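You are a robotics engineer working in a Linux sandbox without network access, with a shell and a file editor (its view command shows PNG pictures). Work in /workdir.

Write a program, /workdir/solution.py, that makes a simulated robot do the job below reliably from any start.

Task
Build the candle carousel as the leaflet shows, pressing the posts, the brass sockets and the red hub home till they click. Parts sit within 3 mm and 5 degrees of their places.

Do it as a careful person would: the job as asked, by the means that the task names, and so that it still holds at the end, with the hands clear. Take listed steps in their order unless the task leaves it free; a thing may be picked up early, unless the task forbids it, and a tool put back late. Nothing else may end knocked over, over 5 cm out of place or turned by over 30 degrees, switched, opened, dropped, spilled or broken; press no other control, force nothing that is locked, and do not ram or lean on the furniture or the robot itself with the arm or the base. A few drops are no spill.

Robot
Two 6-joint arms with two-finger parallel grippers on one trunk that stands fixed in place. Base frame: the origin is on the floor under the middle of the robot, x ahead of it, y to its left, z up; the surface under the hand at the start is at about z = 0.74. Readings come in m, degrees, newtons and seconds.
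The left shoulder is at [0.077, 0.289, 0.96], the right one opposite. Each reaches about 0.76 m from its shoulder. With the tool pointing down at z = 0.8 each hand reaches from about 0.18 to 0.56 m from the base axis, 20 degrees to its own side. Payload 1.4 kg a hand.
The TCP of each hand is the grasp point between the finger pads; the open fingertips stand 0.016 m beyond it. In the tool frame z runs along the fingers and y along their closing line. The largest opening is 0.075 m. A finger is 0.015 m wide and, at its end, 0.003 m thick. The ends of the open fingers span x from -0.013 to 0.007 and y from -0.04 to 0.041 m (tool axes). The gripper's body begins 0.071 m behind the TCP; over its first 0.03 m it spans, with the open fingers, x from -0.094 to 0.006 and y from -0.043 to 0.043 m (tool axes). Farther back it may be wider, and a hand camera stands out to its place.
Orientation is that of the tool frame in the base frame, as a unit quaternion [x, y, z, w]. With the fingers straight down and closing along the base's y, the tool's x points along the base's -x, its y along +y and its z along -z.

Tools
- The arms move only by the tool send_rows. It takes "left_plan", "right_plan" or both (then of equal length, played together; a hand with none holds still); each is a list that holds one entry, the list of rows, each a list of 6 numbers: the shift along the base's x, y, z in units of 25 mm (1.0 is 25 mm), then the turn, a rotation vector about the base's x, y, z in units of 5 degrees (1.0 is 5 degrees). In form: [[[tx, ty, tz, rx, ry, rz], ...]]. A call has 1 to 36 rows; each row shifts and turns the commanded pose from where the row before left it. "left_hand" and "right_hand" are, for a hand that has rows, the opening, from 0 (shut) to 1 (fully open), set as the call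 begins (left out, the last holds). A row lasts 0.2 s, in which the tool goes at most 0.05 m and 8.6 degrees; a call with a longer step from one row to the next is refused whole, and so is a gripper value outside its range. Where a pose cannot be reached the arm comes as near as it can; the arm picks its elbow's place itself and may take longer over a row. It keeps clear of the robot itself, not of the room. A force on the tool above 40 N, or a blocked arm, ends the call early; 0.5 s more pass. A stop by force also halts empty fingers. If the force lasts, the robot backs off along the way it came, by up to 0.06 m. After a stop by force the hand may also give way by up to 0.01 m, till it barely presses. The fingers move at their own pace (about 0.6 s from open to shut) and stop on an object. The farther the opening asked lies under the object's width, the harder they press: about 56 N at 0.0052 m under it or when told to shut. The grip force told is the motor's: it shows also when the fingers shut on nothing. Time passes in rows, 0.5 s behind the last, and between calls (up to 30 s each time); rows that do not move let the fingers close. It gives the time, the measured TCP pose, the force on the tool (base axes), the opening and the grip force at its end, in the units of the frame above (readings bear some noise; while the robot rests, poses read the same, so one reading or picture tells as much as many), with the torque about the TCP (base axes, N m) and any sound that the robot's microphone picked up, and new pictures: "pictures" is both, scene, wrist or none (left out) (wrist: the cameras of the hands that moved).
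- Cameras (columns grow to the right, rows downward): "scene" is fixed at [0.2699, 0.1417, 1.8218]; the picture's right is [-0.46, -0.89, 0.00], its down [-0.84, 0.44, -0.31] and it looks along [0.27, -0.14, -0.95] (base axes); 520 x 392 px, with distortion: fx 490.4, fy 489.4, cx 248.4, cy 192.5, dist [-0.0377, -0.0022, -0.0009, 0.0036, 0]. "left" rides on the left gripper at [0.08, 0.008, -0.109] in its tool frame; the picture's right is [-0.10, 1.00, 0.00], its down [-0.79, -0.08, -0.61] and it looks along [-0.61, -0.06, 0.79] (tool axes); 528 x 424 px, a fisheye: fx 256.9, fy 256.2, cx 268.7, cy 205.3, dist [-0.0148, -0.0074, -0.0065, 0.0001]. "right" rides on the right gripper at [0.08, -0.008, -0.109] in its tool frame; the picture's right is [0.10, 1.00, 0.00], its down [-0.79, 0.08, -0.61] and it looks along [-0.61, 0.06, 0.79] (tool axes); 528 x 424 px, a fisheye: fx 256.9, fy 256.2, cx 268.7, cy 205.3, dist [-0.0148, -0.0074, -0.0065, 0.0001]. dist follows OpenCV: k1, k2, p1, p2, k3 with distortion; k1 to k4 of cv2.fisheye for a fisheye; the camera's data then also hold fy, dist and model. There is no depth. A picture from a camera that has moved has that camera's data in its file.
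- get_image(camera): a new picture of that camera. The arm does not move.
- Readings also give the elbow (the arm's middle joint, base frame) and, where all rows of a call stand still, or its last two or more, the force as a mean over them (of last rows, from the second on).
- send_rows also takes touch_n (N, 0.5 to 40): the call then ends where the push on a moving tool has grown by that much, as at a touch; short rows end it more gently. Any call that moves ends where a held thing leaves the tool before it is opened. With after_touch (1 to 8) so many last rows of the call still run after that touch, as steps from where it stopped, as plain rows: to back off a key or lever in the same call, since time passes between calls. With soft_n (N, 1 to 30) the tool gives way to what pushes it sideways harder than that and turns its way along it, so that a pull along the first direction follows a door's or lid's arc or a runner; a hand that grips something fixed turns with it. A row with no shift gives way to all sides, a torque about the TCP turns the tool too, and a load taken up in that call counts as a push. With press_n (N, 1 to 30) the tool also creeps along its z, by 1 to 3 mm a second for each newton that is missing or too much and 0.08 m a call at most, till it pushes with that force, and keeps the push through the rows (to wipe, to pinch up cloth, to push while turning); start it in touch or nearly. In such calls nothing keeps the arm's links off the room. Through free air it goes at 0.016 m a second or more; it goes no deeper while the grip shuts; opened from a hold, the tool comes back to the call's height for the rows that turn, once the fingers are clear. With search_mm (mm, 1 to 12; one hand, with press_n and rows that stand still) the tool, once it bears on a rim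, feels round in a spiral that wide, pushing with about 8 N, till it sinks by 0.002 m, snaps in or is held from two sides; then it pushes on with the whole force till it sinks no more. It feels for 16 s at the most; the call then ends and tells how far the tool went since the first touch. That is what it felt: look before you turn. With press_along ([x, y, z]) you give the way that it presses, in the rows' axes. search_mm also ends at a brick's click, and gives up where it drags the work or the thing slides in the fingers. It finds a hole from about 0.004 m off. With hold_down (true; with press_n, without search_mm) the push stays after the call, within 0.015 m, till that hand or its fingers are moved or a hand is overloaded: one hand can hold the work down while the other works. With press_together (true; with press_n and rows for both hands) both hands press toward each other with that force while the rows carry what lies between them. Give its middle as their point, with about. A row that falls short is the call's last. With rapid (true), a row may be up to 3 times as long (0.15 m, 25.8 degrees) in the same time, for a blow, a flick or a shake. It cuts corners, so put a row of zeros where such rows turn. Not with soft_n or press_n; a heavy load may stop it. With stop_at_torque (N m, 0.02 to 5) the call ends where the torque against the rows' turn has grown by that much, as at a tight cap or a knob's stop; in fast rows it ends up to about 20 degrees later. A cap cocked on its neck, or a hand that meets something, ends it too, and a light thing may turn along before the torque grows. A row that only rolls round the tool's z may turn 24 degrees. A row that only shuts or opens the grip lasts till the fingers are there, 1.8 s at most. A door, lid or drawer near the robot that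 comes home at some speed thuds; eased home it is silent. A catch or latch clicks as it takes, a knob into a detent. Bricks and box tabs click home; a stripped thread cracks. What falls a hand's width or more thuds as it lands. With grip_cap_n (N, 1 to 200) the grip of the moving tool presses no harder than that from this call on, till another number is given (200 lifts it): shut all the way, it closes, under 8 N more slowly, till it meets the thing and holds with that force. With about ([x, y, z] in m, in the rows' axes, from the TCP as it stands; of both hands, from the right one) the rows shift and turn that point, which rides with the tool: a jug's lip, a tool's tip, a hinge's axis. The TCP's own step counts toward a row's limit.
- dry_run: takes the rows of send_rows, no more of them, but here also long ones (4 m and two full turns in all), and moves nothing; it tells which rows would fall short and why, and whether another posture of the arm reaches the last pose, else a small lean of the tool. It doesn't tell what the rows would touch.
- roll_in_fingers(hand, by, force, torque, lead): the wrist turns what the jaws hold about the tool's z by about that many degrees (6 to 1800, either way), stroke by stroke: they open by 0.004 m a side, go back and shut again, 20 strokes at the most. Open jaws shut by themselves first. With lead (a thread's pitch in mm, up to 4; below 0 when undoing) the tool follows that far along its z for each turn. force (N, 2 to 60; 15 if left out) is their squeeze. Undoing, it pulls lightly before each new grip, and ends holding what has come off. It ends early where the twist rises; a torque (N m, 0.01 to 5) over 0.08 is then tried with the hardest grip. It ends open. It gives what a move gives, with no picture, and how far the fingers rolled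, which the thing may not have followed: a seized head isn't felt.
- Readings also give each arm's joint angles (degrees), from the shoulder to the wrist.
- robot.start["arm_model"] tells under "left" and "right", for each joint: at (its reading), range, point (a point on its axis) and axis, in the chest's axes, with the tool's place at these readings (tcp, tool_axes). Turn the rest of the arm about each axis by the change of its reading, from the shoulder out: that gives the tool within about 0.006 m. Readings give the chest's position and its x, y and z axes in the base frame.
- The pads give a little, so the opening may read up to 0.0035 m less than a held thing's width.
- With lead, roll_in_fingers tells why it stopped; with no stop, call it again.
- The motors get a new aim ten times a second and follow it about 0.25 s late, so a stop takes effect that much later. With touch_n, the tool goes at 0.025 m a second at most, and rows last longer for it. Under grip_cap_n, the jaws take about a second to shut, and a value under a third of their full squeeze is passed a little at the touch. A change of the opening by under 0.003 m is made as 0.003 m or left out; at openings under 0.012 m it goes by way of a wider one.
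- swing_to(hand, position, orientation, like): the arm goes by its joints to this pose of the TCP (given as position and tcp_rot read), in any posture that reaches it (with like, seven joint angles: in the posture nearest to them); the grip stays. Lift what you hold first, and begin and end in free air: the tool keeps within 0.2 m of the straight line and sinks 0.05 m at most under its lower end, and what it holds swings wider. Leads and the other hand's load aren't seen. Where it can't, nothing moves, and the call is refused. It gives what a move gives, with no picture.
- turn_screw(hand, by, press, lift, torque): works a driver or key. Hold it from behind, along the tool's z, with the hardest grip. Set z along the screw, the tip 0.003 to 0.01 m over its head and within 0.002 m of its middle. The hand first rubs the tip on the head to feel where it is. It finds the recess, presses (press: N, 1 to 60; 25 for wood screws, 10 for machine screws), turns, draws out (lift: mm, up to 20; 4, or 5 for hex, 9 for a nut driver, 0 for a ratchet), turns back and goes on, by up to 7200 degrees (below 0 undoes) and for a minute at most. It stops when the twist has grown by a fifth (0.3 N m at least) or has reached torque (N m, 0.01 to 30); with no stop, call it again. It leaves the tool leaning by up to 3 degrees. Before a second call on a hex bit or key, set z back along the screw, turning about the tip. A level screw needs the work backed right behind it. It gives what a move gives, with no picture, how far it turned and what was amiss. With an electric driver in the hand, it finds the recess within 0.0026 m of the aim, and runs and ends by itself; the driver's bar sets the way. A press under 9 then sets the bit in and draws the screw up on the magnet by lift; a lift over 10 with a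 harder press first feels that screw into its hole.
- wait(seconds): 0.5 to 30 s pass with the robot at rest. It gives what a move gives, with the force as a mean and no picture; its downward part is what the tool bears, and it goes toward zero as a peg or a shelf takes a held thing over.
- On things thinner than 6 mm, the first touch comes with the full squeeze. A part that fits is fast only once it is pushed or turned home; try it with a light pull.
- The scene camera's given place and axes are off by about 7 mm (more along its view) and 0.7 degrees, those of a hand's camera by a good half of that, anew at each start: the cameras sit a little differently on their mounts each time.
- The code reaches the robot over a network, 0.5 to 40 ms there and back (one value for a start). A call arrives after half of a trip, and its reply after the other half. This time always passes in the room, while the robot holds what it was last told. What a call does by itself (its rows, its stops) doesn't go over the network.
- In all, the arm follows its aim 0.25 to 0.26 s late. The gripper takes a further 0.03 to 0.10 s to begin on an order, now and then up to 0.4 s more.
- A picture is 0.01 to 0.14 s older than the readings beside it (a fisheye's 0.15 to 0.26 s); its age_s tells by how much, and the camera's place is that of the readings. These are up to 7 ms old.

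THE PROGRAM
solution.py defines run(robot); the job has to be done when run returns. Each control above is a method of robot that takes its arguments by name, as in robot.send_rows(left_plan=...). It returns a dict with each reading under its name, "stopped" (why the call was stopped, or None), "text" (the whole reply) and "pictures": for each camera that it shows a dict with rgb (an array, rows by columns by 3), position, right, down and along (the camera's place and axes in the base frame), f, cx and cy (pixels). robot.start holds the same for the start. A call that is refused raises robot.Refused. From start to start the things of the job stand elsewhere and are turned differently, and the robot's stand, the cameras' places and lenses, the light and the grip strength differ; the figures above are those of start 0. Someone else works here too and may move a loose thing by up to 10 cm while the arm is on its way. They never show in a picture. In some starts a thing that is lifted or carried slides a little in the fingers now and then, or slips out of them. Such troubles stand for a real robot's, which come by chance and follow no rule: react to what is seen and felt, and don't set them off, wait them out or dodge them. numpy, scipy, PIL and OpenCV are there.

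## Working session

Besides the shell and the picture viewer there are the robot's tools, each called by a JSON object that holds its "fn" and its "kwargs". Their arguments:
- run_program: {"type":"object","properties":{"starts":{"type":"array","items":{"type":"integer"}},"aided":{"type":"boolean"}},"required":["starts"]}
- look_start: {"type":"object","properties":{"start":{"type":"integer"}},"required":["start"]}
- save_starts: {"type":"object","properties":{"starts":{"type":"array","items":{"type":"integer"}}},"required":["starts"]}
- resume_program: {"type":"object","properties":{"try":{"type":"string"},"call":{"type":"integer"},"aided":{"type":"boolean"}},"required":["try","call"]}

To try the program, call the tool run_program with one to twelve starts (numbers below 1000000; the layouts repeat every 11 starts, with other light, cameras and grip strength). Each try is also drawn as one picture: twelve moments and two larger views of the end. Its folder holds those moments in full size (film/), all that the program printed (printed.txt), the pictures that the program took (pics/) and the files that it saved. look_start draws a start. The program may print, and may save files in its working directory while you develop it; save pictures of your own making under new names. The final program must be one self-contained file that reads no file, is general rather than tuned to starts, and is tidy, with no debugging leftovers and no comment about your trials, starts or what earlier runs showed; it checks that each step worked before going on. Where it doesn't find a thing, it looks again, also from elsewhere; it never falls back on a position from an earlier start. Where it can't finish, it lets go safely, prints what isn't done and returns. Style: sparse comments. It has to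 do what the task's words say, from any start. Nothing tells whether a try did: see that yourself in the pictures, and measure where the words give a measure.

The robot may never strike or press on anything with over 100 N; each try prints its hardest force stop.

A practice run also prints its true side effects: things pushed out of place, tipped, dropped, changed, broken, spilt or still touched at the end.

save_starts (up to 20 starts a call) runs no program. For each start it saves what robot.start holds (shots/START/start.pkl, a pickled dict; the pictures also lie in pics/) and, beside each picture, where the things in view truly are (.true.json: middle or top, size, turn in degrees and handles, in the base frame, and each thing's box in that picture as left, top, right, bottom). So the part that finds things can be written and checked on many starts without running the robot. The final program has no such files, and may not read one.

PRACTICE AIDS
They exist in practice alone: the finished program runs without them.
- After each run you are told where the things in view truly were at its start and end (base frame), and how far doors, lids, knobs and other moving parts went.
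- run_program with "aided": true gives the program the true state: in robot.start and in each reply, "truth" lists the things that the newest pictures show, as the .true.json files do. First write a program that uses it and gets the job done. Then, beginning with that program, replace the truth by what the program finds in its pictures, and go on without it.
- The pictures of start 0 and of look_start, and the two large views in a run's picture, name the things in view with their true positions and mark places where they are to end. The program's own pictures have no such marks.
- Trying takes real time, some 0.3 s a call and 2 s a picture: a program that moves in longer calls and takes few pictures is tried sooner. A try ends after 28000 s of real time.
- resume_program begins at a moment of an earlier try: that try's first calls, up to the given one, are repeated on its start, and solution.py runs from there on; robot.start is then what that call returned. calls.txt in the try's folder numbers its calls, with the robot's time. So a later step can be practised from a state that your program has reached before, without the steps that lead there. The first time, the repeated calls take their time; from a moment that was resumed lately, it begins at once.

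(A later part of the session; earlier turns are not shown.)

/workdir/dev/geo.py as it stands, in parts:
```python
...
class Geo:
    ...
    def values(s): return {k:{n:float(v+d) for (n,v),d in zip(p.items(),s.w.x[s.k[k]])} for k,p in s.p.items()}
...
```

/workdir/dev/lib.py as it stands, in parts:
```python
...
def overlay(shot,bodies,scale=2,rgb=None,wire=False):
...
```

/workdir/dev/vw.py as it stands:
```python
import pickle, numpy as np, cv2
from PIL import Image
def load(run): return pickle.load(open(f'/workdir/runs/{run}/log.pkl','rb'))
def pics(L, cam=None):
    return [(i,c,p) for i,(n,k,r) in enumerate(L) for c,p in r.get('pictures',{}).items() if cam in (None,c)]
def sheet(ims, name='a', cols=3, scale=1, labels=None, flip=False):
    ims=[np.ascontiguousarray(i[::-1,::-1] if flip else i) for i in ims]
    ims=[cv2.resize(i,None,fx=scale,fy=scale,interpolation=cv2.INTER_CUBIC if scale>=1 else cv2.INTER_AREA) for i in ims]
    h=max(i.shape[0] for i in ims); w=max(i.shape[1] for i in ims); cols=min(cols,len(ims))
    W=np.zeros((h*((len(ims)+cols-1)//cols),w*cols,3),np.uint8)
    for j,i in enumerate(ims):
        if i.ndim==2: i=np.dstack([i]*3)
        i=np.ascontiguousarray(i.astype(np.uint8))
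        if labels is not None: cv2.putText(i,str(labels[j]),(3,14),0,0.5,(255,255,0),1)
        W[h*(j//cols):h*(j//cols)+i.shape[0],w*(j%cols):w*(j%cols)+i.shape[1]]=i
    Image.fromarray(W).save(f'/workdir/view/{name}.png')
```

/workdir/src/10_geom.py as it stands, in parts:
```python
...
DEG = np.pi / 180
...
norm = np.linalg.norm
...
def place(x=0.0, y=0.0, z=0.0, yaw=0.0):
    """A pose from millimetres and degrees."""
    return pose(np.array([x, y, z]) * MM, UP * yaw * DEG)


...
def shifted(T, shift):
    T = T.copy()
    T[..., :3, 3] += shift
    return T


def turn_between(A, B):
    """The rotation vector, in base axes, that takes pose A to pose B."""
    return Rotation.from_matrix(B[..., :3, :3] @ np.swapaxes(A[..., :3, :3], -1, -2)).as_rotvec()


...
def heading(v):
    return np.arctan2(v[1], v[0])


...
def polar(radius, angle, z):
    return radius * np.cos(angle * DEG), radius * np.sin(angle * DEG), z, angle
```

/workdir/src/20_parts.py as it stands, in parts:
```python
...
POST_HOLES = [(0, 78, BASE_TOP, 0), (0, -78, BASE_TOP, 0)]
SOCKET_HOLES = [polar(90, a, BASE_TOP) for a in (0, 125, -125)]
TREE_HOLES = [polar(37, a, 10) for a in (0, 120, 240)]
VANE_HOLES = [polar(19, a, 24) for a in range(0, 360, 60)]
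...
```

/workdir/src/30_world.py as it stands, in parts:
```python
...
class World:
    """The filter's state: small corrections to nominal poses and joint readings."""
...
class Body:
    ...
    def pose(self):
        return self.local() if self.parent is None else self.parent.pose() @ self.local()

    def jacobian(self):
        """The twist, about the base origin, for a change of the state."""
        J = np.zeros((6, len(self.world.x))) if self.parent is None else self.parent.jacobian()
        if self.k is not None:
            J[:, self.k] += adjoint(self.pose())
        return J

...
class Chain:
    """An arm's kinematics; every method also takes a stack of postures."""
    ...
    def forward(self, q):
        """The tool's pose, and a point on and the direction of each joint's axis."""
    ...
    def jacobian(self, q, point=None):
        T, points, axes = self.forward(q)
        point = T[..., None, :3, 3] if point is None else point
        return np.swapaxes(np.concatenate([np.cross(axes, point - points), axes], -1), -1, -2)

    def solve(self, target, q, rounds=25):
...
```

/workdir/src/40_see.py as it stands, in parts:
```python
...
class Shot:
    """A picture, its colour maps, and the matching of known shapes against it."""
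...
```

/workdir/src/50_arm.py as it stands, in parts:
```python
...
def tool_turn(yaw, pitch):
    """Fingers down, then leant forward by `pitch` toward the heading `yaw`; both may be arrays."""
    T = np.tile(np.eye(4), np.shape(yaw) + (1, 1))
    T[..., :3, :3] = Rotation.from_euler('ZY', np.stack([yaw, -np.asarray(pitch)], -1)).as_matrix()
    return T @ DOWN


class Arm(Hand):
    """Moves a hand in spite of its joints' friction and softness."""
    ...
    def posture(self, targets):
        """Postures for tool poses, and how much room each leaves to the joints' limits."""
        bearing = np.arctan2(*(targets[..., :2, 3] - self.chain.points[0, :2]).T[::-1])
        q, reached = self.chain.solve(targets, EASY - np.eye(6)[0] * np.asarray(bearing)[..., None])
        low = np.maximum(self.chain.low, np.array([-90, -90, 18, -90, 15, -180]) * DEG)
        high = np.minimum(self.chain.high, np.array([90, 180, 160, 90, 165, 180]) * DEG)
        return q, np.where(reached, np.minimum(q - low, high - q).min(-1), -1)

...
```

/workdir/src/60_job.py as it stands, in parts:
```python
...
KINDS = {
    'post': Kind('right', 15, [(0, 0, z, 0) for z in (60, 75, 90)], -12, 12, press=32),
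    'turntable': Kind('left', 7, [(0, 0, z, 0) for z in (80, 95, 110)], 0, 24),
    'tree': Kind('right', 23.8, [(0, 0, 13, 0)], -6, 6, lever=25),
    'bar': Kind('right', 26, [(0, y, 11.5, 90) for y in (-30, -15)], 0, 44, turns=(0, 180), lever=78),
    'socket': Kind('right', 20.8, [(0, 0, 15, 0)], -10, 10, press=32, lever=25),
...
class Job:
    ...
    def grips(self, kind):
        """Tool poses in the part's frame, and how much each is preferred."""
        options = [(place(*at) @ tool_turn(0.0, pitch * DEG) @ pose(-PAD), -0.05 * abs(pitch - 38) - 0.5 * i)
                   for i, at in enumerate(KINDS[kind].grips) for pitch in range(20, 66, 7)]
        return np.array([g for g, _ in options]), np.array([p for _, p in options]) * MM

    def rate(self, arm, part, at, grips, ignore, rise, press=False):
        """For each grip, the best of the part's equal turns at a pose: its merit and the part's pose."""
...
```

```bash
cd /workdir; export OMP_NUM_THREADS=1; cat > dev/t5.py <<'E'
from lib import *
def offs(run,side='right'):
    L=load(run); s=L[0][2]; ch=Chain(s['arm_model'][side],np.array(s['chest position']))
    q=np.array(s[side+'_joint angles'])[Chain.JOINTS]*DEG; C=ch.forward(q)[0]; qc=q
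    out=[]
    for i,(n,k,r) in enumerate(L):
        if n=='send_rows' and side+'_plan' in k:
            for row in k[side+'_plan'][0]:
                row=np.array(row); p=C[:3,3]+row[:3]*0.025
                C=pose(turn=row[3:]*5*DEG)@C; C[:3,3]=p; qc=ch.solve(C,qc)[0]
            q=np.array(r[side+'_joint angles'])[Chain.JOINTS]*DEG; T=ch.forward(q)[0]
            out.append((i,norm(C[:3,3]-T[:3,3])*1000,norm(turn_between(T,C))/DEG,(qc-q)/DEG,r[side+'_contact_force'],r['stopped'],q/DEG))
            if r['stopped']: C=T; qc=q
    return out
if __name__=='__main__':
  for run in ('008_start0','011_start0'):
    print(run)
    for o in offs(run):
        if o[1]>45 or o[5]: print(o[0],'%.0f mm %.1f deg'%o[1:3],*o[3:])
  L=load('011_start0'); s=L[0][2]; w=World(); 
  class R: start=dict(s)
  import PIL.Image
  a=Arm(w,'right',R); b=Arm(w,'left',R)
  for arm,name,p in ((a,'post near',(0.48,-0.12,0.85)),(a,'post far',(0.54,0.04,0.85)),(a,'sock far',(0.63,-0.04,0.775)),(a,'sock l',(0.49,0.04,0.775)),(b,'hub',(0.54,-0.04,0.95)),(b,'hub',(0.46,-0.04,0.95))):
    print(name)
    for pitch in (-10,0,10,20,30,40):
        bearing=heading(np.array(p)-arm.chain.points[0])
        q,room=arm.posture(shifted(tool_turn(bearing,pitch*DEG),p))
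        if room<0: continue
        J=arm.chain.jacobian(q); dq=-J[2]*10/arm.STIFFNESS
        print('  ',pitch,q/DEG,'per10N',dq/DEG,'mm %.0f'%(norm((J@dq)[:3])*1000),'deg %.1f'%(norm((J@dq)[3:])/DEG))
E
cd dev; python3 t5.py
```

```text
008_start0
171 49 mm 8.2 deg [-0.43  2.52  2.08  3.42 -1.36  0.6 ] [-1.4, -0.2, 10.4] None [ 14.9  33.1 127.3 -14.5  91.5  -0.5]
172 65 mm 11.1 deg [-0.43  3.34  2.49  5.17 -1.36  0.7 ] [-1.6, 0.3, 12.8] None [ 14.9  33.1 127.4 -14.5  91.5  -0.6]
173 81 mm 14.1 deg [-0.53  4.16  2.9   6.92 -1.36  0.7 ] [-0.6, 0.6, 16.3] None [ 15.   33.1 127.5 -14.5  91.5  -0.6]
174 96 mm 16.9 deg [-0.43  4.98  3.31  8.57 -1.36  0.7 ] [-1.8, -0.7, 20.0] None [ 14.9  33.1 127.6 -14.4  91.5  -0.6]
175 109 mm 19.5 deg [-0.33  5.8   3.42 10.22 -1.36  0.8 ] [-1.5, -1.3, 23.3] None [ 14.8  33.1 128.  -14.3  91.5  -0.7]
176 121 mm 21.9 deg [-0.43  6.02  3.93 11.87 -1.46  0.8 ] [-3.2, -0.7, 24.1] None [ 14.9  33.7 128.  -14.2  91.6  -0.7]
177 135 mm 24.8 deg [-0.43  6.84  4.34 13.52 -1.46  0.8 ] [-0.8, -0.8, 26.9] None [ 14.9  33.7 128.1 -14.1  91.6  -0.7]
178 151 mm 27.8 deg [-0.43  7.66  4.85 15.27 -1.46  0.8 ] [-1.8, -1.3, 29.0] None [ 14.9  33.7 128.1 -14.1  91.6  -0.7]
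179 123 mm 22.3 deg [-0.43  6.32  3.93 11.97 -1.46  0.7 ] [-3.5, -0.8, 24.8] None [ 14.9  33.4 128.  -14.3  91.6  -0.6]
180 96 mm 16.9 deg [-0.43  4.98  3.21  8.67 -1.36  0.7 ] [-2.8, 0.1, 20.8] None [ 14.9  33.1 127.7 -14.5  91.5  -0.6]
181 65 mm 11.4 deg [-0.33  3.34  2.09  5.87 -1.26  0.6 ] [-1.6, 0.0, 16.3] None [ 14.8  33.1 127.8 -15.2  91.4  -0.5]
011_start0
66 50 mm 8.7 deg [-0.06  2.29  1.44  5.01 -0.11  0.18] [-0.3, 0.1, 4.2] None [36.9 34.6 98.8  1.9 91.   5.9]
67 50 mm 8.7 deg [-0.16  2.29  1.43  5.   -0.1   0.17] [-0.9, -0.1, 4.8] None [37.  34.6 98.8  1.9 91.   5.9]
68 76 mm 13.3 deg [-0.06  3.43  2.22  7.65 -0.05  0.24] [1.7, 2.3, 7.0] None [36.9 34.6 98.9  2.  91.   5.8]
69 105 mm 18.6 deg [-0.16  4.67  3.2  10.69 -0.   -0.1 ] [-0.9, 0.2, 1.7] stopped in row 3 (right hand): the arm was blocked; the commanded pose is now the measured one [37.  34.5 98.8  1.7 91.   6.1]
post near
   0 [23.2  60.   44.16 75.84 90.01 -0.  ] per10N [-0.    3.13  1.49 -2.52 -0.   -0.  ] mm 31 deg 2.1
   10 [23.2  46.3  68.47 55.23 90.01 -0.  ] per10N [-0.    3.13  1.76 -0.09 -0.    0.  ] mm 35 deg 4.8
   20 [23.2  36.54 86.01 37.44 90.01 -0.  ] per10N [-0.    3.13  2.    2.34 -0.    0.  ] mm 44 deg 7.5
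   30 [ 23.2   29.03 100.77  20.2   90.01  -0.  ] per10N [-0.    3.13  2.21  4.7  -0.    0.  ] mm 57 deg 10.0
   40 [ 23.2   23.64 113.69   2.67  90.01  -0.  ] per10N [-0.    3.13  2.37  6.92 -0.    0.  ] mm 70 deg 12.4
post far
   30 [35.31 62.34 41.99 45.67 90.01 -0.  ] per10N [-0.    4.07  2.39  4.7  -0.    0.  ] mm 71 deg 11.2
   40 [35.31 50.51 68.31 21.18 90.01 -0.  ] per10N [-0.    4.07  2.61  6.92 -0.    0.  ] mm 85 deg 13.6
sock far
   40 [24.52 67.65 52.94 19.41 90.01 -0.  ] per10N [-0.    4.34  2.59  6.92 -0.    0.  ] mm 93 deg 13.9
sock l
   20 [38.34 65.69 50.17 44.14 90.01 -0.  ] per10N [-0.    3.78  2.06  2.34 -0.    0.  ] mm 57 deg 8.2
   30 [38.34 55.23 73.25 21.52 90.01 -0.  ] per10N [-0.    3.78  2.23  4.7  -0.    0.  ] mm 70 deg 10.7
   40 [38.34 49.41 89.29  1.31 90.01 -0.  ] per10N [-0.    3.78  2.35  6.92 -0.    0.  ] mm 82 deg 13.0
hub
   40 [35.32 48.11 49.72 42.16 90.    0.  ] per10N [0.   4.07 2.66 6.92 0.   0.  ] mm 80 deg 13.7
hub
   30 [40.38 40.49 58.89 50.62 90.    0.  ] per10N [0.   3.62 2.39 4.7  0.   0.  ] mm 60 deg 10.7
   40 [40.38 30.31 79.28 30.41 90.    0.  ] per10N [0.   3.62 2.66 6.92 0.   0.  ] mm 74 deg 13.2
```

```bash
cd /workdir; ls shots | tr '\n' ' '; ls shots/0 shots/0/pics; python3 - <<'E'
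import json,glob
for s in range(0,22):
    fs=glob.glob(f'/workdir/shots/{s}/pics/*scene*.true.json')
    if not fs: continue
    t=json.load(open(fs[0])); t=t if isinstance(t,list) else t['things']
    o=[]
    for x in t:
        if any(n in x['name'] for n in('base','bar','turntable')): o.append('%s %s %s'%(x['name'][-4:],x['centre'][:2],x['yaw']))
    v=[x for x in t if 'vane' in x['name']]; tr=[x for x in t if 'tree' in x['name']]
    print(s,*o,'vane',v[0]['centre'][:2] if v else '',v[0]['yaw'] if v else '','tree',tr[0]['centre'][:2],tr[0]['yaw'])
E
```

```text
0 1 10 11 12 13 14 15 16 17 18 19 2 20 21 22 23 24 25 26 27 28 29 3 30 4 5 6 7 8 9 shots/0:
pics
start.pkl

shots/0/pics:
000_left.json
000_left.png
000_left.true.json
000_right.json
000_right.png
000_right.true.json
000_scene.json
000_scene.png
000_scene.true.json
0 base [0.484, -0.053] -90.0 able [0.603, 0.161] -97.0  bar [0.385, -0.33] -100.0 vane [0.473, 0.332] -12.0 tree [0.532, -0.232] 1.0
1 base [0.502, -0.034] -93.0 able [0.562, 0.169] -93.0  bar [0.384, -0.299] -80.0 vane [0.37, 0.376] 16.0 tree [0.571, -0.233] -7.0
2 base [0.538, -0.04] -89.0 able [0.623, 0.176] -100.0  bar [0.367, -0.28] -116.0 vane [0.446, 0.362] -6.0 tree [0.526, -0.251] 7.0
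3 base [0.492, -0.046] -89.0 able [0.554, 0.153] -82.0  bar [0.396, -0.309] -99.0 vane [0.421, 0.394] -6.0 tree [0.549, -0.215] -10.0
4 base [0.471, -0.027] -90.0 able [0.576, 0.164] -87.0  bar [0.402, -0.26] -110.0 vane [0.397, 0.414] 5.0 tree [0.565, -0.228] 0.0
5 base [0.499, -0.036] -95.0 able [0.577, 0.193] -90.0  bar [0.397, -0.307] -71.0 vane [0.455, 0.365] -28.0 tree [0.539, -0.228] 2.0
6 base [0.464, -0.04] -84.0 able [0.586, 0.194] -92.0  bar [0.397, -0.315] -78.0 vane [0.388, 0.38] 6.0 tree [0.517, -0.234] 8.0
7 base [0.493, -0.041] -95.0 able [0.595, 0.155] -90.0  bar [0.365, -0.303] -75.0 vane [0.481, 0.386] -6.0 tree [0.559, -0.237] -9.0
8 base [0.53, -0.028] -91.0 able [0.554, 0.179] -92.0  bar [0.395, -0.323] -90.0 vane [0.362, 0.387] 10.0 tree [0.505, -0.203] 7.0
9 base [0.529, -0.039] -96.0 able [0.543, 0.188] -84.0  bar [0.426, -0.305] -106.0 vane [0.423, 0.361] -28.0 tree [0.541, -0.223] 8.0
10 base [0.496, -0.037] -92.0 able [0.556, 0.167] -80.0  bar [0.43, -0.317] -67.0 vane [0.405, 0.347] -3.0 tree [0.574, -0.217] -8.0
11 base [0.484, -0.053] -90.0 able [0.603, 0.161] -97.0  bar [0.385, -0.33] -100.0 vane [0.473, 0.332] -12.0 tree [0.532, -0.232] 1.0
12 base [0.502, -0.034] -93.0 able [0.562, 0.169] -93.0  bar [0.384, -0.299] -80.0 vane [0.37, 0.376] 16.0 tree [0.571, -0.233] -7.0
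13 base [0.538, -0.04] -89.0 able [0.623, 0.176] -100.0  bar [0.367, -0.28] -116.0 vane [0.446, 0.362] -6.0 tree [0.526, -0.251] 7.0
14 base [0.492, -0.046] -89.0 able [0.554, 0.153] -82.0  bar [0.396, -0.309] -99.0 vane [0.421, 0.394] -6.0 tree [0.549, -0.215] -10.0
15 base [0.471, -0.027] -90.0 able [0.576, 0.164] -87.0  bar [0.402, -0.26] -110.0 vane [0.397, 0.414] 5.0 tree [0.565, -0.228] 0.0
16 base [0.499, -0.036] -95.0 able [0.577, 0.193] -90.0  bar [0.397, -0.307] -71.0 vane [0.455, 0.365] -28.0 tree [0.539, -0.228] 2.0
17 base [0.464, -0.04] -84.0 able [0.586, 0.194] -92.0  bar [0.397, -0.315] -78.0 vane [0.388, 0.38] 6.0 tree [0.517, -0.234] 8.0
18 base [0.493, -0.041] -95.0 able [0.595, 0.155] -90.0  bar [0.365, -0.303] -75.0 vane [0.481, 0.386] -6.0 tree [0.559, -0.237] -9.0
19 base [0.53, -0.028] -91.0 able [0.554, 0.179] -92.0  bar [0.395, -0.323] -90.0 vane [0.362, 0.387] 10.0 tree [0.505, -0.203] 7.0
20 base [0.529, -0.039] -96.0 able [0.543, 0.188] -84.0  bar [0.426, -0.305] -106.0 vane [0.423, 0.361] -28.0 tree [0.541, -0.223] 8.0
21 base [0.496, -0.037] -92.0 able [0.556, 0.167] -80.0  bar [0.43, -0.317] -67.0 vane [0.405, 0.347] -3.0 tree [0.574, -0.217] -8.0
```

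```bash
cd /workdir; export OMP_NUM_THREADS=1; cat > dev/t6.py <<'E'
from lib import *
import time
class R: start=pickle.load(open('/workdir/shots/0/start.pkl','rb'))
def show(j,part,host,seat,name):
    kind=KINDS[part.kind]; arm=j.arms[kind.side]
    for a in j.arms.values():
        way=1 if a.side=='left' else -1
        a.q=a.posture(shifted(tool_turn(way*0.5,0.1),(0.24,way*0.43,0.98)))[0]
    g,l=j.grips(part.kind); t=time.time()
    m,sp=j.rate(arm,part,host.pose()@seat,g,[],kind.depth+0.015,kind.press>0)
    i=m.argmax()
    print('  %-10s'%name,' '.join('%3.0f'%v if v>-900 else '  -' for v in m*1000),'| q',np.round(arm.posture(sp[i]@g[i])[0]/DEG),'head %.0f'%(heading(sp[i][:3,0])/DEG),'%.1fs'%(time.time()-t))
def put(p,h,s): p.put(h,s,np.zeros(6))
for x,y,yaw in ((0.464,-0.04,6),(0.538,-0.04,1),(0.529,-0.039,-6)):
    print(x,y,yaw)
    j=Job(R); b=j.base; put(b,j.table,place((x-0.5)*1000,y*1000,0,yaw))
    for p,h in zip(j.stock['post'],POST_HOLES): show(j,p,b,place(*h),'post'); put(p,b,place(*h))
    show(j,j.turntable,b,place(z=26),'turntable'); put(j.turntable,b,place(z=26))
    for a in (100,120,180,240,260): show(j,j.stock['tree'][0],j.turntable,place(*polar(37,a,10)),'tree%d'%a)
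    for p,h in zip(j.stock['tree'],TREE_HOLES): put(p,j.turntable,place(*h))
    show(j,j.things['bar'],b,place(z=152),'bar'); put(j.things['bar'],b,place(z=152))
    for p,h in zip(j.stock['socket'],SOCKET_HOLES): show(j,p,b,place(*h),'socket%d'%h[3]); put(p,b,place(*h))
    for p,h in zip(j.stock['candle'],j.stock['socket']): show(j,p,h,place(z=3.5),'candle'); put(p,h,place(z=3.5))
    show(j,j.hub,j.turntable,place(z=153),'hub'); put(j.hub,j.turntable,place(z=153))
    for i,(p,h) in enumerate(zip(j.stock['vane'][1:],VANE_HOLES[1:])): put(p,j.hub,place(*h))
    for a in (-90,-60,-30,0,30,180):
        put(j.turntable,b,place(z=26,yaw=a)); show(j,j.stock['vane'][0],j.hub,place(*VANE_HOLES[0]),'vane%d'%a)
E
cd dev; python3 t6.py
```

```text
0.464 -0.04 6
  post         1   5  10  17  21  21  21  15  18  21  21  21  21  21  21  21  21  21  21  21  21 | q [40. 51. 58. 50. 90. -0.] head 40 0.1s
  post         1   5  10  17  21  21  21  15  18  21  21  21  21  21  21  21  21  21  21  21  21 | q [24. 34. 88. 38. 90. -0.] head 24 0.1s
  turntable   -1   3   9  15  20  20  20  13  17  21  20  20  20  20  19  21  21  21  21  20  20 | q [ 40.  29. 102.   1.  90.   0.] head -40 0.2s
  tree100    -14 -14 -14 -13  -9  -0   2 | q [ 45.  39. 125. -41. 118.  16.] head 13 0.1s
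  tree120    -17 -14  -8  -5  -1   3   4 | q [ 37.  36. 133. -51.  90.  -0.] head 37 0.1s
  tree180    -13 -14  -2   3   4   5   5 | q [ 40.  33. 140. -54. 105.   8.] head 23 0.1s
  tree240    -15 -14  -6  -3   1   3   4 | q [ 30.  33. 140. -56.  90.  -0.] head 30 0.1s
  tree260    -13 -14 -14 -13  -9   2   3 | q [ 34.  34. 137. -52. 105.   8.] head 17 0.1s
  bar         10  13  16  18  18  18  14   -  11  15  18  17  17  14 | q [ 17.  36.  79.  52.  43. -73.] head 6 0.1s
  socket0     -9   4   5   5   5   5   4 | q [ 23.  68.  44.  51.  59. -61.] head 89 0.2s
  socket125   -8  -9  -3   5   6   7   8 | q [ 44.  39. 133. -54.  90.  -0.] head 44 0.2s
  socket-125 -15 -11  -4   6   7   6   5 | q [ 27.  25. 141. -34.  90.  -0.] head 27 0.2s
  candle     -14  13  16  17  17  17  16   -  15  17  19  18  18  16 | q [ 21.  62.  50.  49.  53. -61.] head 89 0.3s
  candle      -7  -7   7  18  19  20  20  -5  -1  12  19  20  21  21 | q [ 44.  28. 128. -31.  90.  -0.] head 44 0.3s
  candle      -8  -7   6  19  19  18  18  -6  -2  11  20  21  19  18 | q [ 27.  16. 140. -24.  90.  -0.] head 27 0.3s
  hub          -  19  21  21  21  21  21 | q [ 40.  20. 113. -15.  90.   0.] head -40 0.1s
  vane-90      -   -   -   3   2  -8 -10   -   -   -   7   5  -8 -14 | q [ 36.  45.  51.  53.  61. -40.] head -84 0.1s
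  vane-60      -   -   2   4   3  -6  -9   -   -   4   8   6  -7 -13 | q [ 39.  38.  65.  37.  80. -12.] head -54 0.1s
  vane-30      -   -   2   3   3  -6  -9   -   -   4   8   6  -7 -13 | q [ 42.  38.  65.  38. 101.  14.] head -24 0.1s
  vane0        -   -   -   2   2  -8 -11   -   -   -   6   5  -8 -14 | q [ 44.  46.  49.  55. 120.  42.] head 6 0.1s
  vane30       -   -   -   -   -   -   -   -   -   -   -   -   -   - | q [ 39.  58.  25.  80. 109.  74.] head 36 0.0s
  vane180      -   -   -   -   -   -   -   -   -   -   -   -   -   - | q [  39.   66.    6.   88.   70. -118.] head -174 0.0s
0.538 -0.04 1
  post         -   5  10  17  21  21  21   -  15  21  21  21  21  21   -   -  21  21  21  21  21 | q [35. 54. 58. 34. 90. -0.] head 35 0.2s
  post         1   5  10  17  21  21  21  15  18  21  21  21  21  21  21  21  21  21  21  21  21 | q [21. 49. 62. 49. 90. -0.] head 21 0.1s
  turntable    -   -   9  15  20  20  21   -   -  21  21  21  21  21   -   -  21  21  21  21  21 | q [ 35.  41. 102. -25.  90.   0.] head -35 0.2s
  tree100    -15 -14 -14 -13  -9  -0   2 | q [ 39.  47. 107. -32. 117.  16.] head 8 0.1s
  tree120    -16 -14  -8  -5  -1   3   4 | q [ 32.  44. 115. -41.  90.  -0.] head 32 0.1s
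  tree180    -13 -14  -2   3   4   5   5 | q [ 30.  40. 124. -46.  90.  -0.] head 30 0.1s
  tree240    -16 -15  -7  -3   0   3   4 | q [ 26.  40. 124. -46.  90.  -0.] head 26 0.1s
  tree260    -14 -14 -14 -13  -9   1   3 | q [ 29.  41. 120. -43. 104.   8.] head 13 0.1s
  bar          -   -   -   -  13  18  15   -   -   -   -  11  17  14 | q [ 13.  50.  59.  54.  37. -69.] head 1 0.0s
  socket0      -   - -10  -2   3   4   4 | q [ 14.  68.  61.   6.  41. -37.] head 73 0.1s
  socket125  -10  -9  -2   5   6   7   8 | q [ 38.  45. 116. -44.  90.  -0.] head 38 0.1s
  socket-125 -14 -10  -3   6   7   8   8 | q [ 23.  38. 136. -56.  90.  -0.] head 23 0.1s
  candle       -   - -15  -2   6   8   8   -   -   -  -4   5   8   6 | q [ 16.  67.  50.  24.  47. -41.] head 73 0.2s
  candle      -8  -7   7  18  19  20  20  -7  -1  13  19  20  21  21 | q [ 38.  38. 110. -23.  90.  -0.] head 38 0.3s
  candle      -8  -7   7  19  19  20  20  -5  -1  13  20  21  21  21 | q [ 23.  26. 124. -18.  90.  -0.] head 23 0.3s
  hub          -   -   -  21  21  21  21 | q [35. 31. 96. -9. 90.  0.] head -35 0.1s
  vane-90      -   -   -   -   -   - -11   -   -   -   -   -   - -16 | q [ 26.  53.  48.  38.  38. -42.] head -89 0.0s
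  vane-60      -   -   -   -   2  -7  -9   -   -   -   -   4  -7 -13 | q [ 33.  50.  47.  38.  71. -18.] head -59 0.0s
  vane-30      -   -   -   -   3  -6  -8   -   -   -   -   7  -6 -12 | q [36. 47. 53. 32. 95.  5.] head -29 0.0s
  vane0        -   -   -   -   -  -7 -10   -   -   -   -   -  -8 -14 | q [ 41.  46.  58.  30. 123.  28.] head 1 0.0s
  vane30       -   -   -   -   -   -   -   -   -   -   -   -   -   - | q [ 35.  67.  12.  88. 108.  62.] head 31 0.0s
  vane180      -   -   -   -   -   -   -   -   -   -   -   -   -   - | q [  34.   71.    2.   88.   68. -118.] head -179 0.0s
0.529 -0.039 -6
  post         -   5  10  17  21  21  21   -  15  21  21  21  21  21   -   -  21  21  21  21  21 | q [35. 55. 60. 32. 90. -0.] head 35 0.2s
  post         1   5  10  17  21  21  21  15  18  21  21  21  21  21  21  21  21  21  21  21  21 | q [22. 45. 70. 45. 90. -0.] head 22 0.1s
  turntable    -   3   9  15  21  21  21   -   -  21  21  21  21  21   -   -  21  21  21  21  21 | q [ 36.  40. 104. -26.  90.   0.] head -36 0.2s
  tree100    -16 -14 -14 -13 -10   1   2 | q [ 40.  46. 108. -32. 117.  16.] head 9 0.1s
  tree120    -14 -13 -10  -5  -0   2   3 | q [ 37.  44. 115. -40. 104.   8.] head 21 0.1s
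  tree180    -13 -14  -2   3   4   4   5 | q [ 32.  39. 126. -47.  90.  -0.] head 31 0.1s
  tree240    -15 -15  -6  -4   0   1   4 | q [ 32.  39. 125. -45. 104.   8.] head 15 0.1s
  tree260    -13 -14 -14 -13  -9   1   2 | q [ 34.  41. 120. -38. 118.  16.] head 2 0.1s
  bar          -   -  13  19  19  18  17   -   -   6  17  18  17  17 | q [ 18.  44.  63.  53.  53. -59.] head -6 0.0s
  socket0      -   -  -5   3   5   5   5 | q [ 14.  65.  67.   3.  41. -38.] head 72 0.1s
  socket125  -10  -9  -2   5   6   7   8 | q [ 39.  46. 115. -43.  90.  -0.] head 39 0.1s
  socket-125  -7  -8  -4   5   7   8   8 | q [ 25.  37. 139. -58.  90.  -0.] head 25 0.1s
  candle       -   -   0   9  17  18  18   -   -  -2   9  19  19  17 | q [ 17.  67.  46.  36.  52. -44.] head 72 0.2s
  candle      -8  -7   6  18  18  20  20  -6  -1  12  19  20  21  21 | q [ 39.  38. 109. -22.  90.  -0.] head 39 0.3s
  candle      -7  -7   6  18  19  20  20  -6  -2  12  20  21  21  21 | q [ 25.  24. 127. -20.  90.  -0.] head 25 0.2s
  hub          -   -  14  21  21  21  21 | q [ 36.  30.  98. -10.  90.   0.] head -36 0.1s
  vane-90      -   -   -   -   -   -   -   -   -   -   -   -   -   - | q [ 37.  67.  11.  88.  73. -57.] head -96 0.0s
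  vane-60      -   -   -   -   2  -7  -9   -   -   -   -   4  -7 -13 | q [ 32.  50.  48.  40.  66. -24.] head -66 0.0s
  vane-30      -   -   -   -   3  -6  -8   -   -   -   -   7  -6 -12 | q [36. 45. 58. 29. 90. -0.] head -36 0.0s
  vane0        -   -   -   -   2  -7 -10   -   -   -   -   4  -7 -13 | q [ 39.  50.  48.  40. 114.  24.] head -6 0.0s
  vane30       -   -   -   -   -   -   -   -   -   -   -   -   -   - | q [ 35.  67.  11.  88. 107.  56.] head 24 0.0s
  vane180      -   -   -   -   -   -   -   -   -   -   -   -   -   - | q [  33.   70.    2.   88.   67. -118.] head 174 0.0s
```

```bash
cd /workdir; export OMP_NUM_THREADS=1; cat dev/t4.py; cat dev/geo.py; ls runs/011_start0/pics | tr '\n' ' '
```

```text
from geo import *
import t1
from t1 import locate
L=load("006_start28"); S=L[0][2]; vals=None; Hand.SCATTER=Hand.SCATTER*float(sys.argv[1])
for rep in range(3):
    w=World(); g=GShot.geo=Geo(w,vals); SH=g.sh; H={h:Hand(w,h,S) for h in ('left','right')}
    table=Body(w,'table',(),None,pose((0.5,0,TABLE)),spread(0,2,0.2,0)); B={}
    def tp(r,n,dy=0): t=truth(r,n)[0]; return place(t['centre'][0]*1000,t['centre'][1]*1000,740,t['yaw']+90+dy)
    mid=lambda n:np.mean([t['centre'] for t in truth(S,n)],0)*1000
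    init=dict(base=tp(S,'base'),turntable=tp(S,'turntable',60),bar=tp(S,'bar'),hub=place(514,368,740,1),tray=place(*truth(S,'candle')[0]['centre'][:2]*np.array([1000,1000]),740,7.6)@place(-26,0),rack=place(*mid('vane')[:2],740,6.4)@place(-48))
    for k,T in init.items(): B[k]=Body(w,k,SH[k],table,inverse(table.pose())@T,spread(5 if k=='hub' else 1 if k in('rack','tray') else 0.3,0.02,0.01,3 if k=='hub' else 0.4))
    rows={}
    for k,v in TRAY_PLACES.items():
        rows[k]=Body(w,'row',(),B['tray'],np.eye(4),np.array([1e-3,0.5e-3,0.01e-3 if k!='candle' else 0.3e-3,0,0,0]))
        for p in v: Body(w,k,SH[k],rows[k],place(*p),spread(0.05,0.01,0.1,0))
    rows['vane']=Body(w,'row',(),B['rack'],place(0,0,26.5)@pose(turn=(0,2*DEG,0)),np.array([0,0,0.5e-3,0,0.01,0]))
    for p in RACK_PLACES: Body(w,'vane',SH['vane'],rows['vane'],place(p[0],p[1]),spread(0.05,0.02,0.2,0.2))
    for i,(n,kw,r) in enumerate(L):
        if 'left_position' in r:
            for h in H.values(): h.read(r)
        if i==25: B['base'].known=False
        if i==27: B['base'].put(table,inverse(table.pose())@tp(L[39][2],'base'),spread(0.3,0.02,0.01,0.4))
        for c,p in r.get('pictures',{}).items():
            if c=='scene' or i in (3,4,5,6,28,29,30,31): continue
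            shot=GShot(H[c].camera,p)
            for k in sorted(B,key=lambda k:norm(B[k].pose()[:3,3]-H[c].pose()[:3,3])):
                if not B[k].known or norm(B[k].pose()[:3,3]-H[c].pose()[:3,3])>0.4: continue
                sv=w.save(); res=np.array(shot.match(B[k].group())); n=res[:,1].sum(); q=res[:,0]@res[:,1]/(n+1e-9)
                if n<25 or q<0.4: w.restore(sv)
    vals=g.values()
g.report()
for k,b in rows.items(): print(k,b.local()[:3,3]*1000,turn_between(np.eye(4),b.local())/DEG)
for h in H.values(): print(h.side,w.x[h.offsets]/DEG,(w.x[h.sags]+h.SAG)/DEG,w.x[h.camera.k]*[1e3,1e3,1e3,57,57,57])
print([ (k,w.x[b.k][:3]*1000) for k,b in B.items()])
print(w.x[table.k]*[1e3,1e3,1e3,57,57,57])
from lib import *
from scipy.spatial import cKDTree
def vane(p):
    c,s=np.cos(p['pitch']*DEG),np.sin(p['pitch']*DEG)
    blade=[(p[f'x{i}'],side*p[f'w{i}']*c-t*s,p['zc']+side*p[f'w{i}']*s+t*c) for i in range(4) for side in(-1,1) for t in(-p['t'],p['t'])]
    return [box('wood',(p['s0'],p['s1']),(-p['sw'],p['sw']),(0,p['sh'])),Block('wood',blade),box('wood',(-4,4),(-4,4),(-20,0))]
prof=lambda p,n,k='':[(p[f'r{k}{i}'],p[f'z{k}{i}']) for i in range(n)]
def pd(l,k=''): return {f'{a}{k}{i}':v for i,rz in enumerate(l) for a,v in zip('rz',rz)}
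G=dict(
 base=(lambda p:[Lathe('wood',[(112,0),(112,p['h'])]),Lathe('brass',[(p['cr'],p['h']),(p['cr'],p['cz'])]),Lathe(None,[(2.5,26),(2.5,50)]),*[Hole((0,s*p['py'],p['h'],0),p['pr']) for s in(1,-1)],Hole(polar(p['s0'],0,p['h']),p['sr']),*[Hole(polar(p['s1'],s*p['sa'],p['h']),p['sr']) for s in(1,-1)]],dict(h=22,cr=9,cz=26,py=78,pr=4.7,s0=90,s1=90,sa=125,sr=4)),
 tray=(lambda p:[box('wood',(-p['x0'],p['x1']),(-p['y0'],p['y1']),(0,p['h']),p['c'])],dict(x0=45,x1=45,y0=145,y1=145,h=20,c=4)),
 rack=(lambda p:[box('wood',(-p['x0'],p['x1']),(-p['y0'],p['y0']),(0,p['h']),p['c'])],dict(x0=46,x1=9,y0=136,h=26,c=4)),
 post=(lambda p:[Lathe('wood',[(4,-12),(4,0)]),Lathe('wood',[(p['r0'],0),(p['r0'],p['z0']),(p['r1'],p['z1']),(p['r2'],p['z2']),(p['r3'],p['z3']),(p['r3'],p['z4']),(p['r5'],p['z5']),(p['r5'],p['z6'])]),Lathe('wood',[(p['r7'],p['z6']),(p['r7'],p['z7']),(p['r8'],148)])],dict(r0=9.5,z0=10,r1=7.5,z1=14,r2=9.3,z2=21,r3=7.5,z3=28,z4=118,r5=8.7,z5=122,z6=131,r7=4,z7=145,r8=2.5)),
 turntable=(lambda p:[Lathe('white',[(p['r'],0),(p['r'],p['h'])]),Lathe('wood',[(p['br'],p['h']),(p['br'],p['bz']),(p['cr'],p['cz'])]),Lathe('wood',[(p['sr'],p['cz']),(p['sr'],p['sz']),(p['tr'],170)]),*[Hole(polar(p['hd'],a,p['h']),p['hr']) for a in(0,120,240)]],dict(r=52,h=8,br=10,bz=29,cr=7,cz=33,sr=3.5,sz=167,tr=2,hd=36,hr=4)),
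 tree=(lambda p:[Lathe('green',[(3.5,-5.5),(3.5,0)]),Lathe('green',[(6,0),(6,p['z0']),(p['r0'],p['z0']),(p['r0'],p['z1']),(p['r2'],p['z2']),(p['r3'],p['z3']),(p['r3'],p['z4']),(p['r5'],p['z5']),(p['r6'],p['z6']),(p['r6'],p['z7']),(p['r8'],56)])],dict(z0=3,r0=11.7,z1=13,r2=8,z2=20,r3=9.3,z3=22,z4=29,r5=6,z5=35,r6=6.8,z6=37,z7=42,r8=0.5)),
 bar=(lambda p:[box('red',(-p['w'],p['w']),(-95,95),(0,p['h']),p['c']),Hole((0,0,p['h'],0),p['cr']),*[Hole((0,s*p['y'],p['h'],0),p['hr']) for s in(1,-1)]],dict(w=13,h=12,c=4,y=78,hr=5,cr=5)),
 socket=(lambda p:[Lathe('brass',[(3.5,-10),(3.5,0)]),Lathe('brass',[(p['fr'],0),(p['fr'],p['fz']),(p['r'],p['fz2']),(p['r'],p['z'])])],dict(fr=14,fz=2,fz2=3,r=10.3,z=18)),
 candle=(lambda p:[Lathe('red',[(p['r'],0),(p['r'],p['z']),(p['tr'],p['tz'])]),Lathe(None,[(0.7,67),(0.7,72)])],dict(r=7,z=60,tr=1.5,tz=67)),
 hub=(lambda p:[Lathe('red',[(p['r'],0),(p['r'],p['h'])]),*[Hole(polar(p['hd'],a,p['h']),p['hr'],4) for a in range(0,360,60)]],dict(r=28,h=24,hd=18.5,hr=4.5)),
 vane=(vane,dict(pitch=35,zc=8,t=1.5,x0=36,w0=10,x1=86,w1=20,x2=96,w2=16,x3=101,w3=7,s0=-5,s1=41,sw=5,sh=13)))
class Geo:
    def __init__(s,w,vals=None,sd=0.8):
        s.w=w; s.p={k:dict(v[1],**(vals or {}).get(k,{})) for k,v in G.items()}; s.k={k:w.add(np.full(len(p),sd)) for k,p in s.p.items()}; s.sh={}; s.tree={}; s.D={}
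        for k,p in s.p.items():
            S=s.sh[k]=G[k][0](p); per=[G[k][0](dict(p,**{n:p[n]+0.01})) for n in p]; P=[];D=[]
            for i,so in enumerate(S):
                d=[]
                for Q in per:
                    E=np.vstack([Q[i].a,Q[i].b]); t=cKDTree(E); d.append([(E[t.query(e)[1]]-e)/0.01 for e in(so.a,so.b)])
                d=np.clip(np.array(d),-0.003,0.003)
                for f in np.linspace(0,1,41 if isinstance(so,Block) else 9): P.append(so.a+(so.b-so.a)*f); D.append((d[:,0]+(d[:,1]-d[:,0])*f).transpose(1,2,0))
            s.tree[k]=cKDTree(np.vstack(P)); s.D[k]=np.vstack(D)
    def values(s): return {k:{n:float(v+d) for (n,v),d in zip(p.items(),s.w.x[s.k[k]])} for k,p in s.p.items()}
    def report(s,ks=None):
        for k,p in s.values().items():
            if ks is None or k in ks: print(k,' '.join('%s=%.1f'%(n,v)+('?' if sd>0.45 else '') for (n,v),sd in zip(p.items(),np.sqrt(np.diag(s.w.P))[s.k[k]])))
class GShot(Shot):
    geo=None
    def outline(s,bodies,spacing=3.0):
        o=super().outline(bodies,spacing)
        if o is None: return o
        for i,b in enumerate(bodies):
            m=o['owner']==i
            if not m.any() or b.kind not in G: continue
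            T=b.pose(); D=T[:3,:3]@s.geo.D[b.kind][s.geo.tree[b.kind].query(apply(inverse(T),o['points'][m]))[1]]
            rate=np.stack([s.project(o['points'][m]+d)[0]-o['uv'][m] for d in np.eye(3)*1e-5],-1)/1e-5
            Jg=rate@D; k=s.geo.k[b.kind]; o['J'][np.ix_(np.flatnonzero(m),[0,1],k)]=Jg; o['uv'][m]+=Jg@s.world.x[k]
        return o
000_left.json 000_left.png 000_right.json 000_right.png 000_scene.json 000_scene.png 004_right.json 004_right.png 007_left.json 007_left.png 010_right.json 010_right.png 012_left.json 012_left.png 015_right.json 015_right.png 019_left.json 019_left.png 027_right.json 027_right.png 029_right.json 029_right.png 031_right.json 031_right.png 035_right.json 035_right.png 039_right.json 039_right.png 043_right.json 043_right.png 048_right.json 048_right.png 049_left.json 049_left.png 054_right.json 054_right.png 055_left.json 055_left.png 070_right.json 070_right.png 071_left.json 071_left.png 074_right.json 074_right.png 075_left.json 075_left.png 
```

View /workdir/runs/011_start0/film.png

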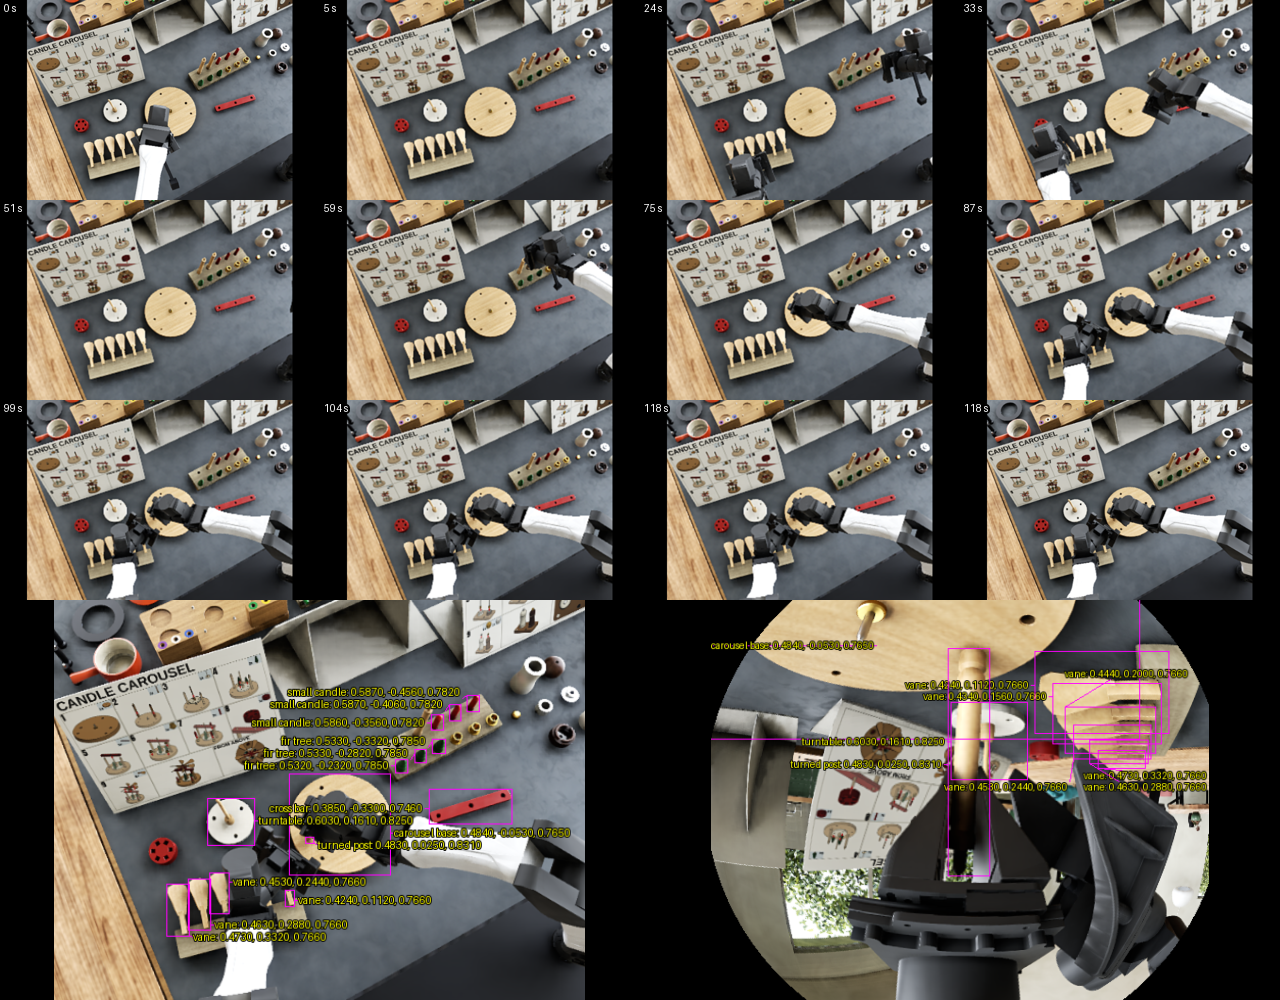

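```bash
cd /workdir; export OMP_NUM_THREADS=1; cat > dev/rp.py <<'E'
from lib import *
class Replay:
    def __init__(s,run):
        run=sorted(glob.glob(f'/workdir/runs/{run}*'))[0].split('/')[-1]
        s.run=run; s.L=load(run); s.S=pickle.load(open(f'/workdir/runs/{run}/state.pkl','rb')); s.snap=pickle.load(open(f'/workdir/runs/{run}/snap.pkl','rb'))
        fs=[f for f in sorted(glob.glob(f'/workdir/runs/{run}/pics/*.png'),key=lambda f:int(f.split('/')[-1].split('_')[0])) if not f.split('/')[-1].startswith('000')]
        s.files={}
        for i,(n,k,r) in enumerate(s.L[1:],1):
            for c in r.get('pictures',{}):
                f=next(f for f in fs if f.endswith(c+'.png')); fs.remove(f); s.files[i]=(c,f)
        class R: start=s.L[0][2]
        s.job=Job(R)
    def rgb(s,call): return np.array(Image.open(s.files[call][1]).convert('RGB'))
    def state(s,call,after=False):
        st=next((t for t in s.S if t[0]>call),s.S[-1]) if after else next(t for t in s.S if t[0]>=call)
        n,cam,bodies,x,P,B,H,bal=st; W=s.job.world
        if after: H=next(t for t in s.S if t[0]>=call)[6]
        W.x=x.copy(); W.P=None if P is None else P.astype(float)
        for b,(p,nom,kn) in zip(W.bodies,B): b.parent=None if p is None else W.bodies[p]; b.nominal=nom; b.known=kn
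        for h,(q,play,w) in zip([b for b in W.bodies if b.kind=='hand'],H): h.q,h.play,h.width=q,play,w
        return [W.bodies[i] for i in bodies]
    def shot(s,call):
        c,f=s.files[call]; p=dict(s.L[call][2]['pictures'][c],rgb=s.rgb(call)); cam=s.job.cameras[c]
        st=next((t for t in s.S if s.job.world.bodies[t[1]] is cam),None)
        if st: cam.balance=st[7]
        return Shot(cam,p)
    def fitted(s,call,scale=1,last=True):
        im=cv2.resize(s.rgb(call),None,fx=scale,fy=scale,interpolation=cv2.INTER_CUBIC)
        for n,cam,label,uv,wt,plain in s.snap:
            if n==call:
                for u,a,pl in zip(uv,wt,plain):
                    cv2.circle(im,tuple(int(v) for v in np.round((u+0.5)*scale-0.5)),1 if scale>2 else 0,(0,255,255) if a>0.5 else (0,0,255) if pl else (255,0,255),-1)
        return im
E
cat > dev/t7.py <<'E'
from rp import *
r=Replay('011'); ims=[]
for c in (39,38):
    r.state(c); sh=r.shot(c); a=r.job.arms['right' if r.files[c][0]=='left' else 'left']
    im=overlay(sh,[a]+a.fingers,1.5,wire=True); ims.append(np.clip((im/255.)**0.6*255,0,255))
sheet(ims,cols=2,flip=True)
E
cd dev; python3 t7.py
```

```text
(no output)
```

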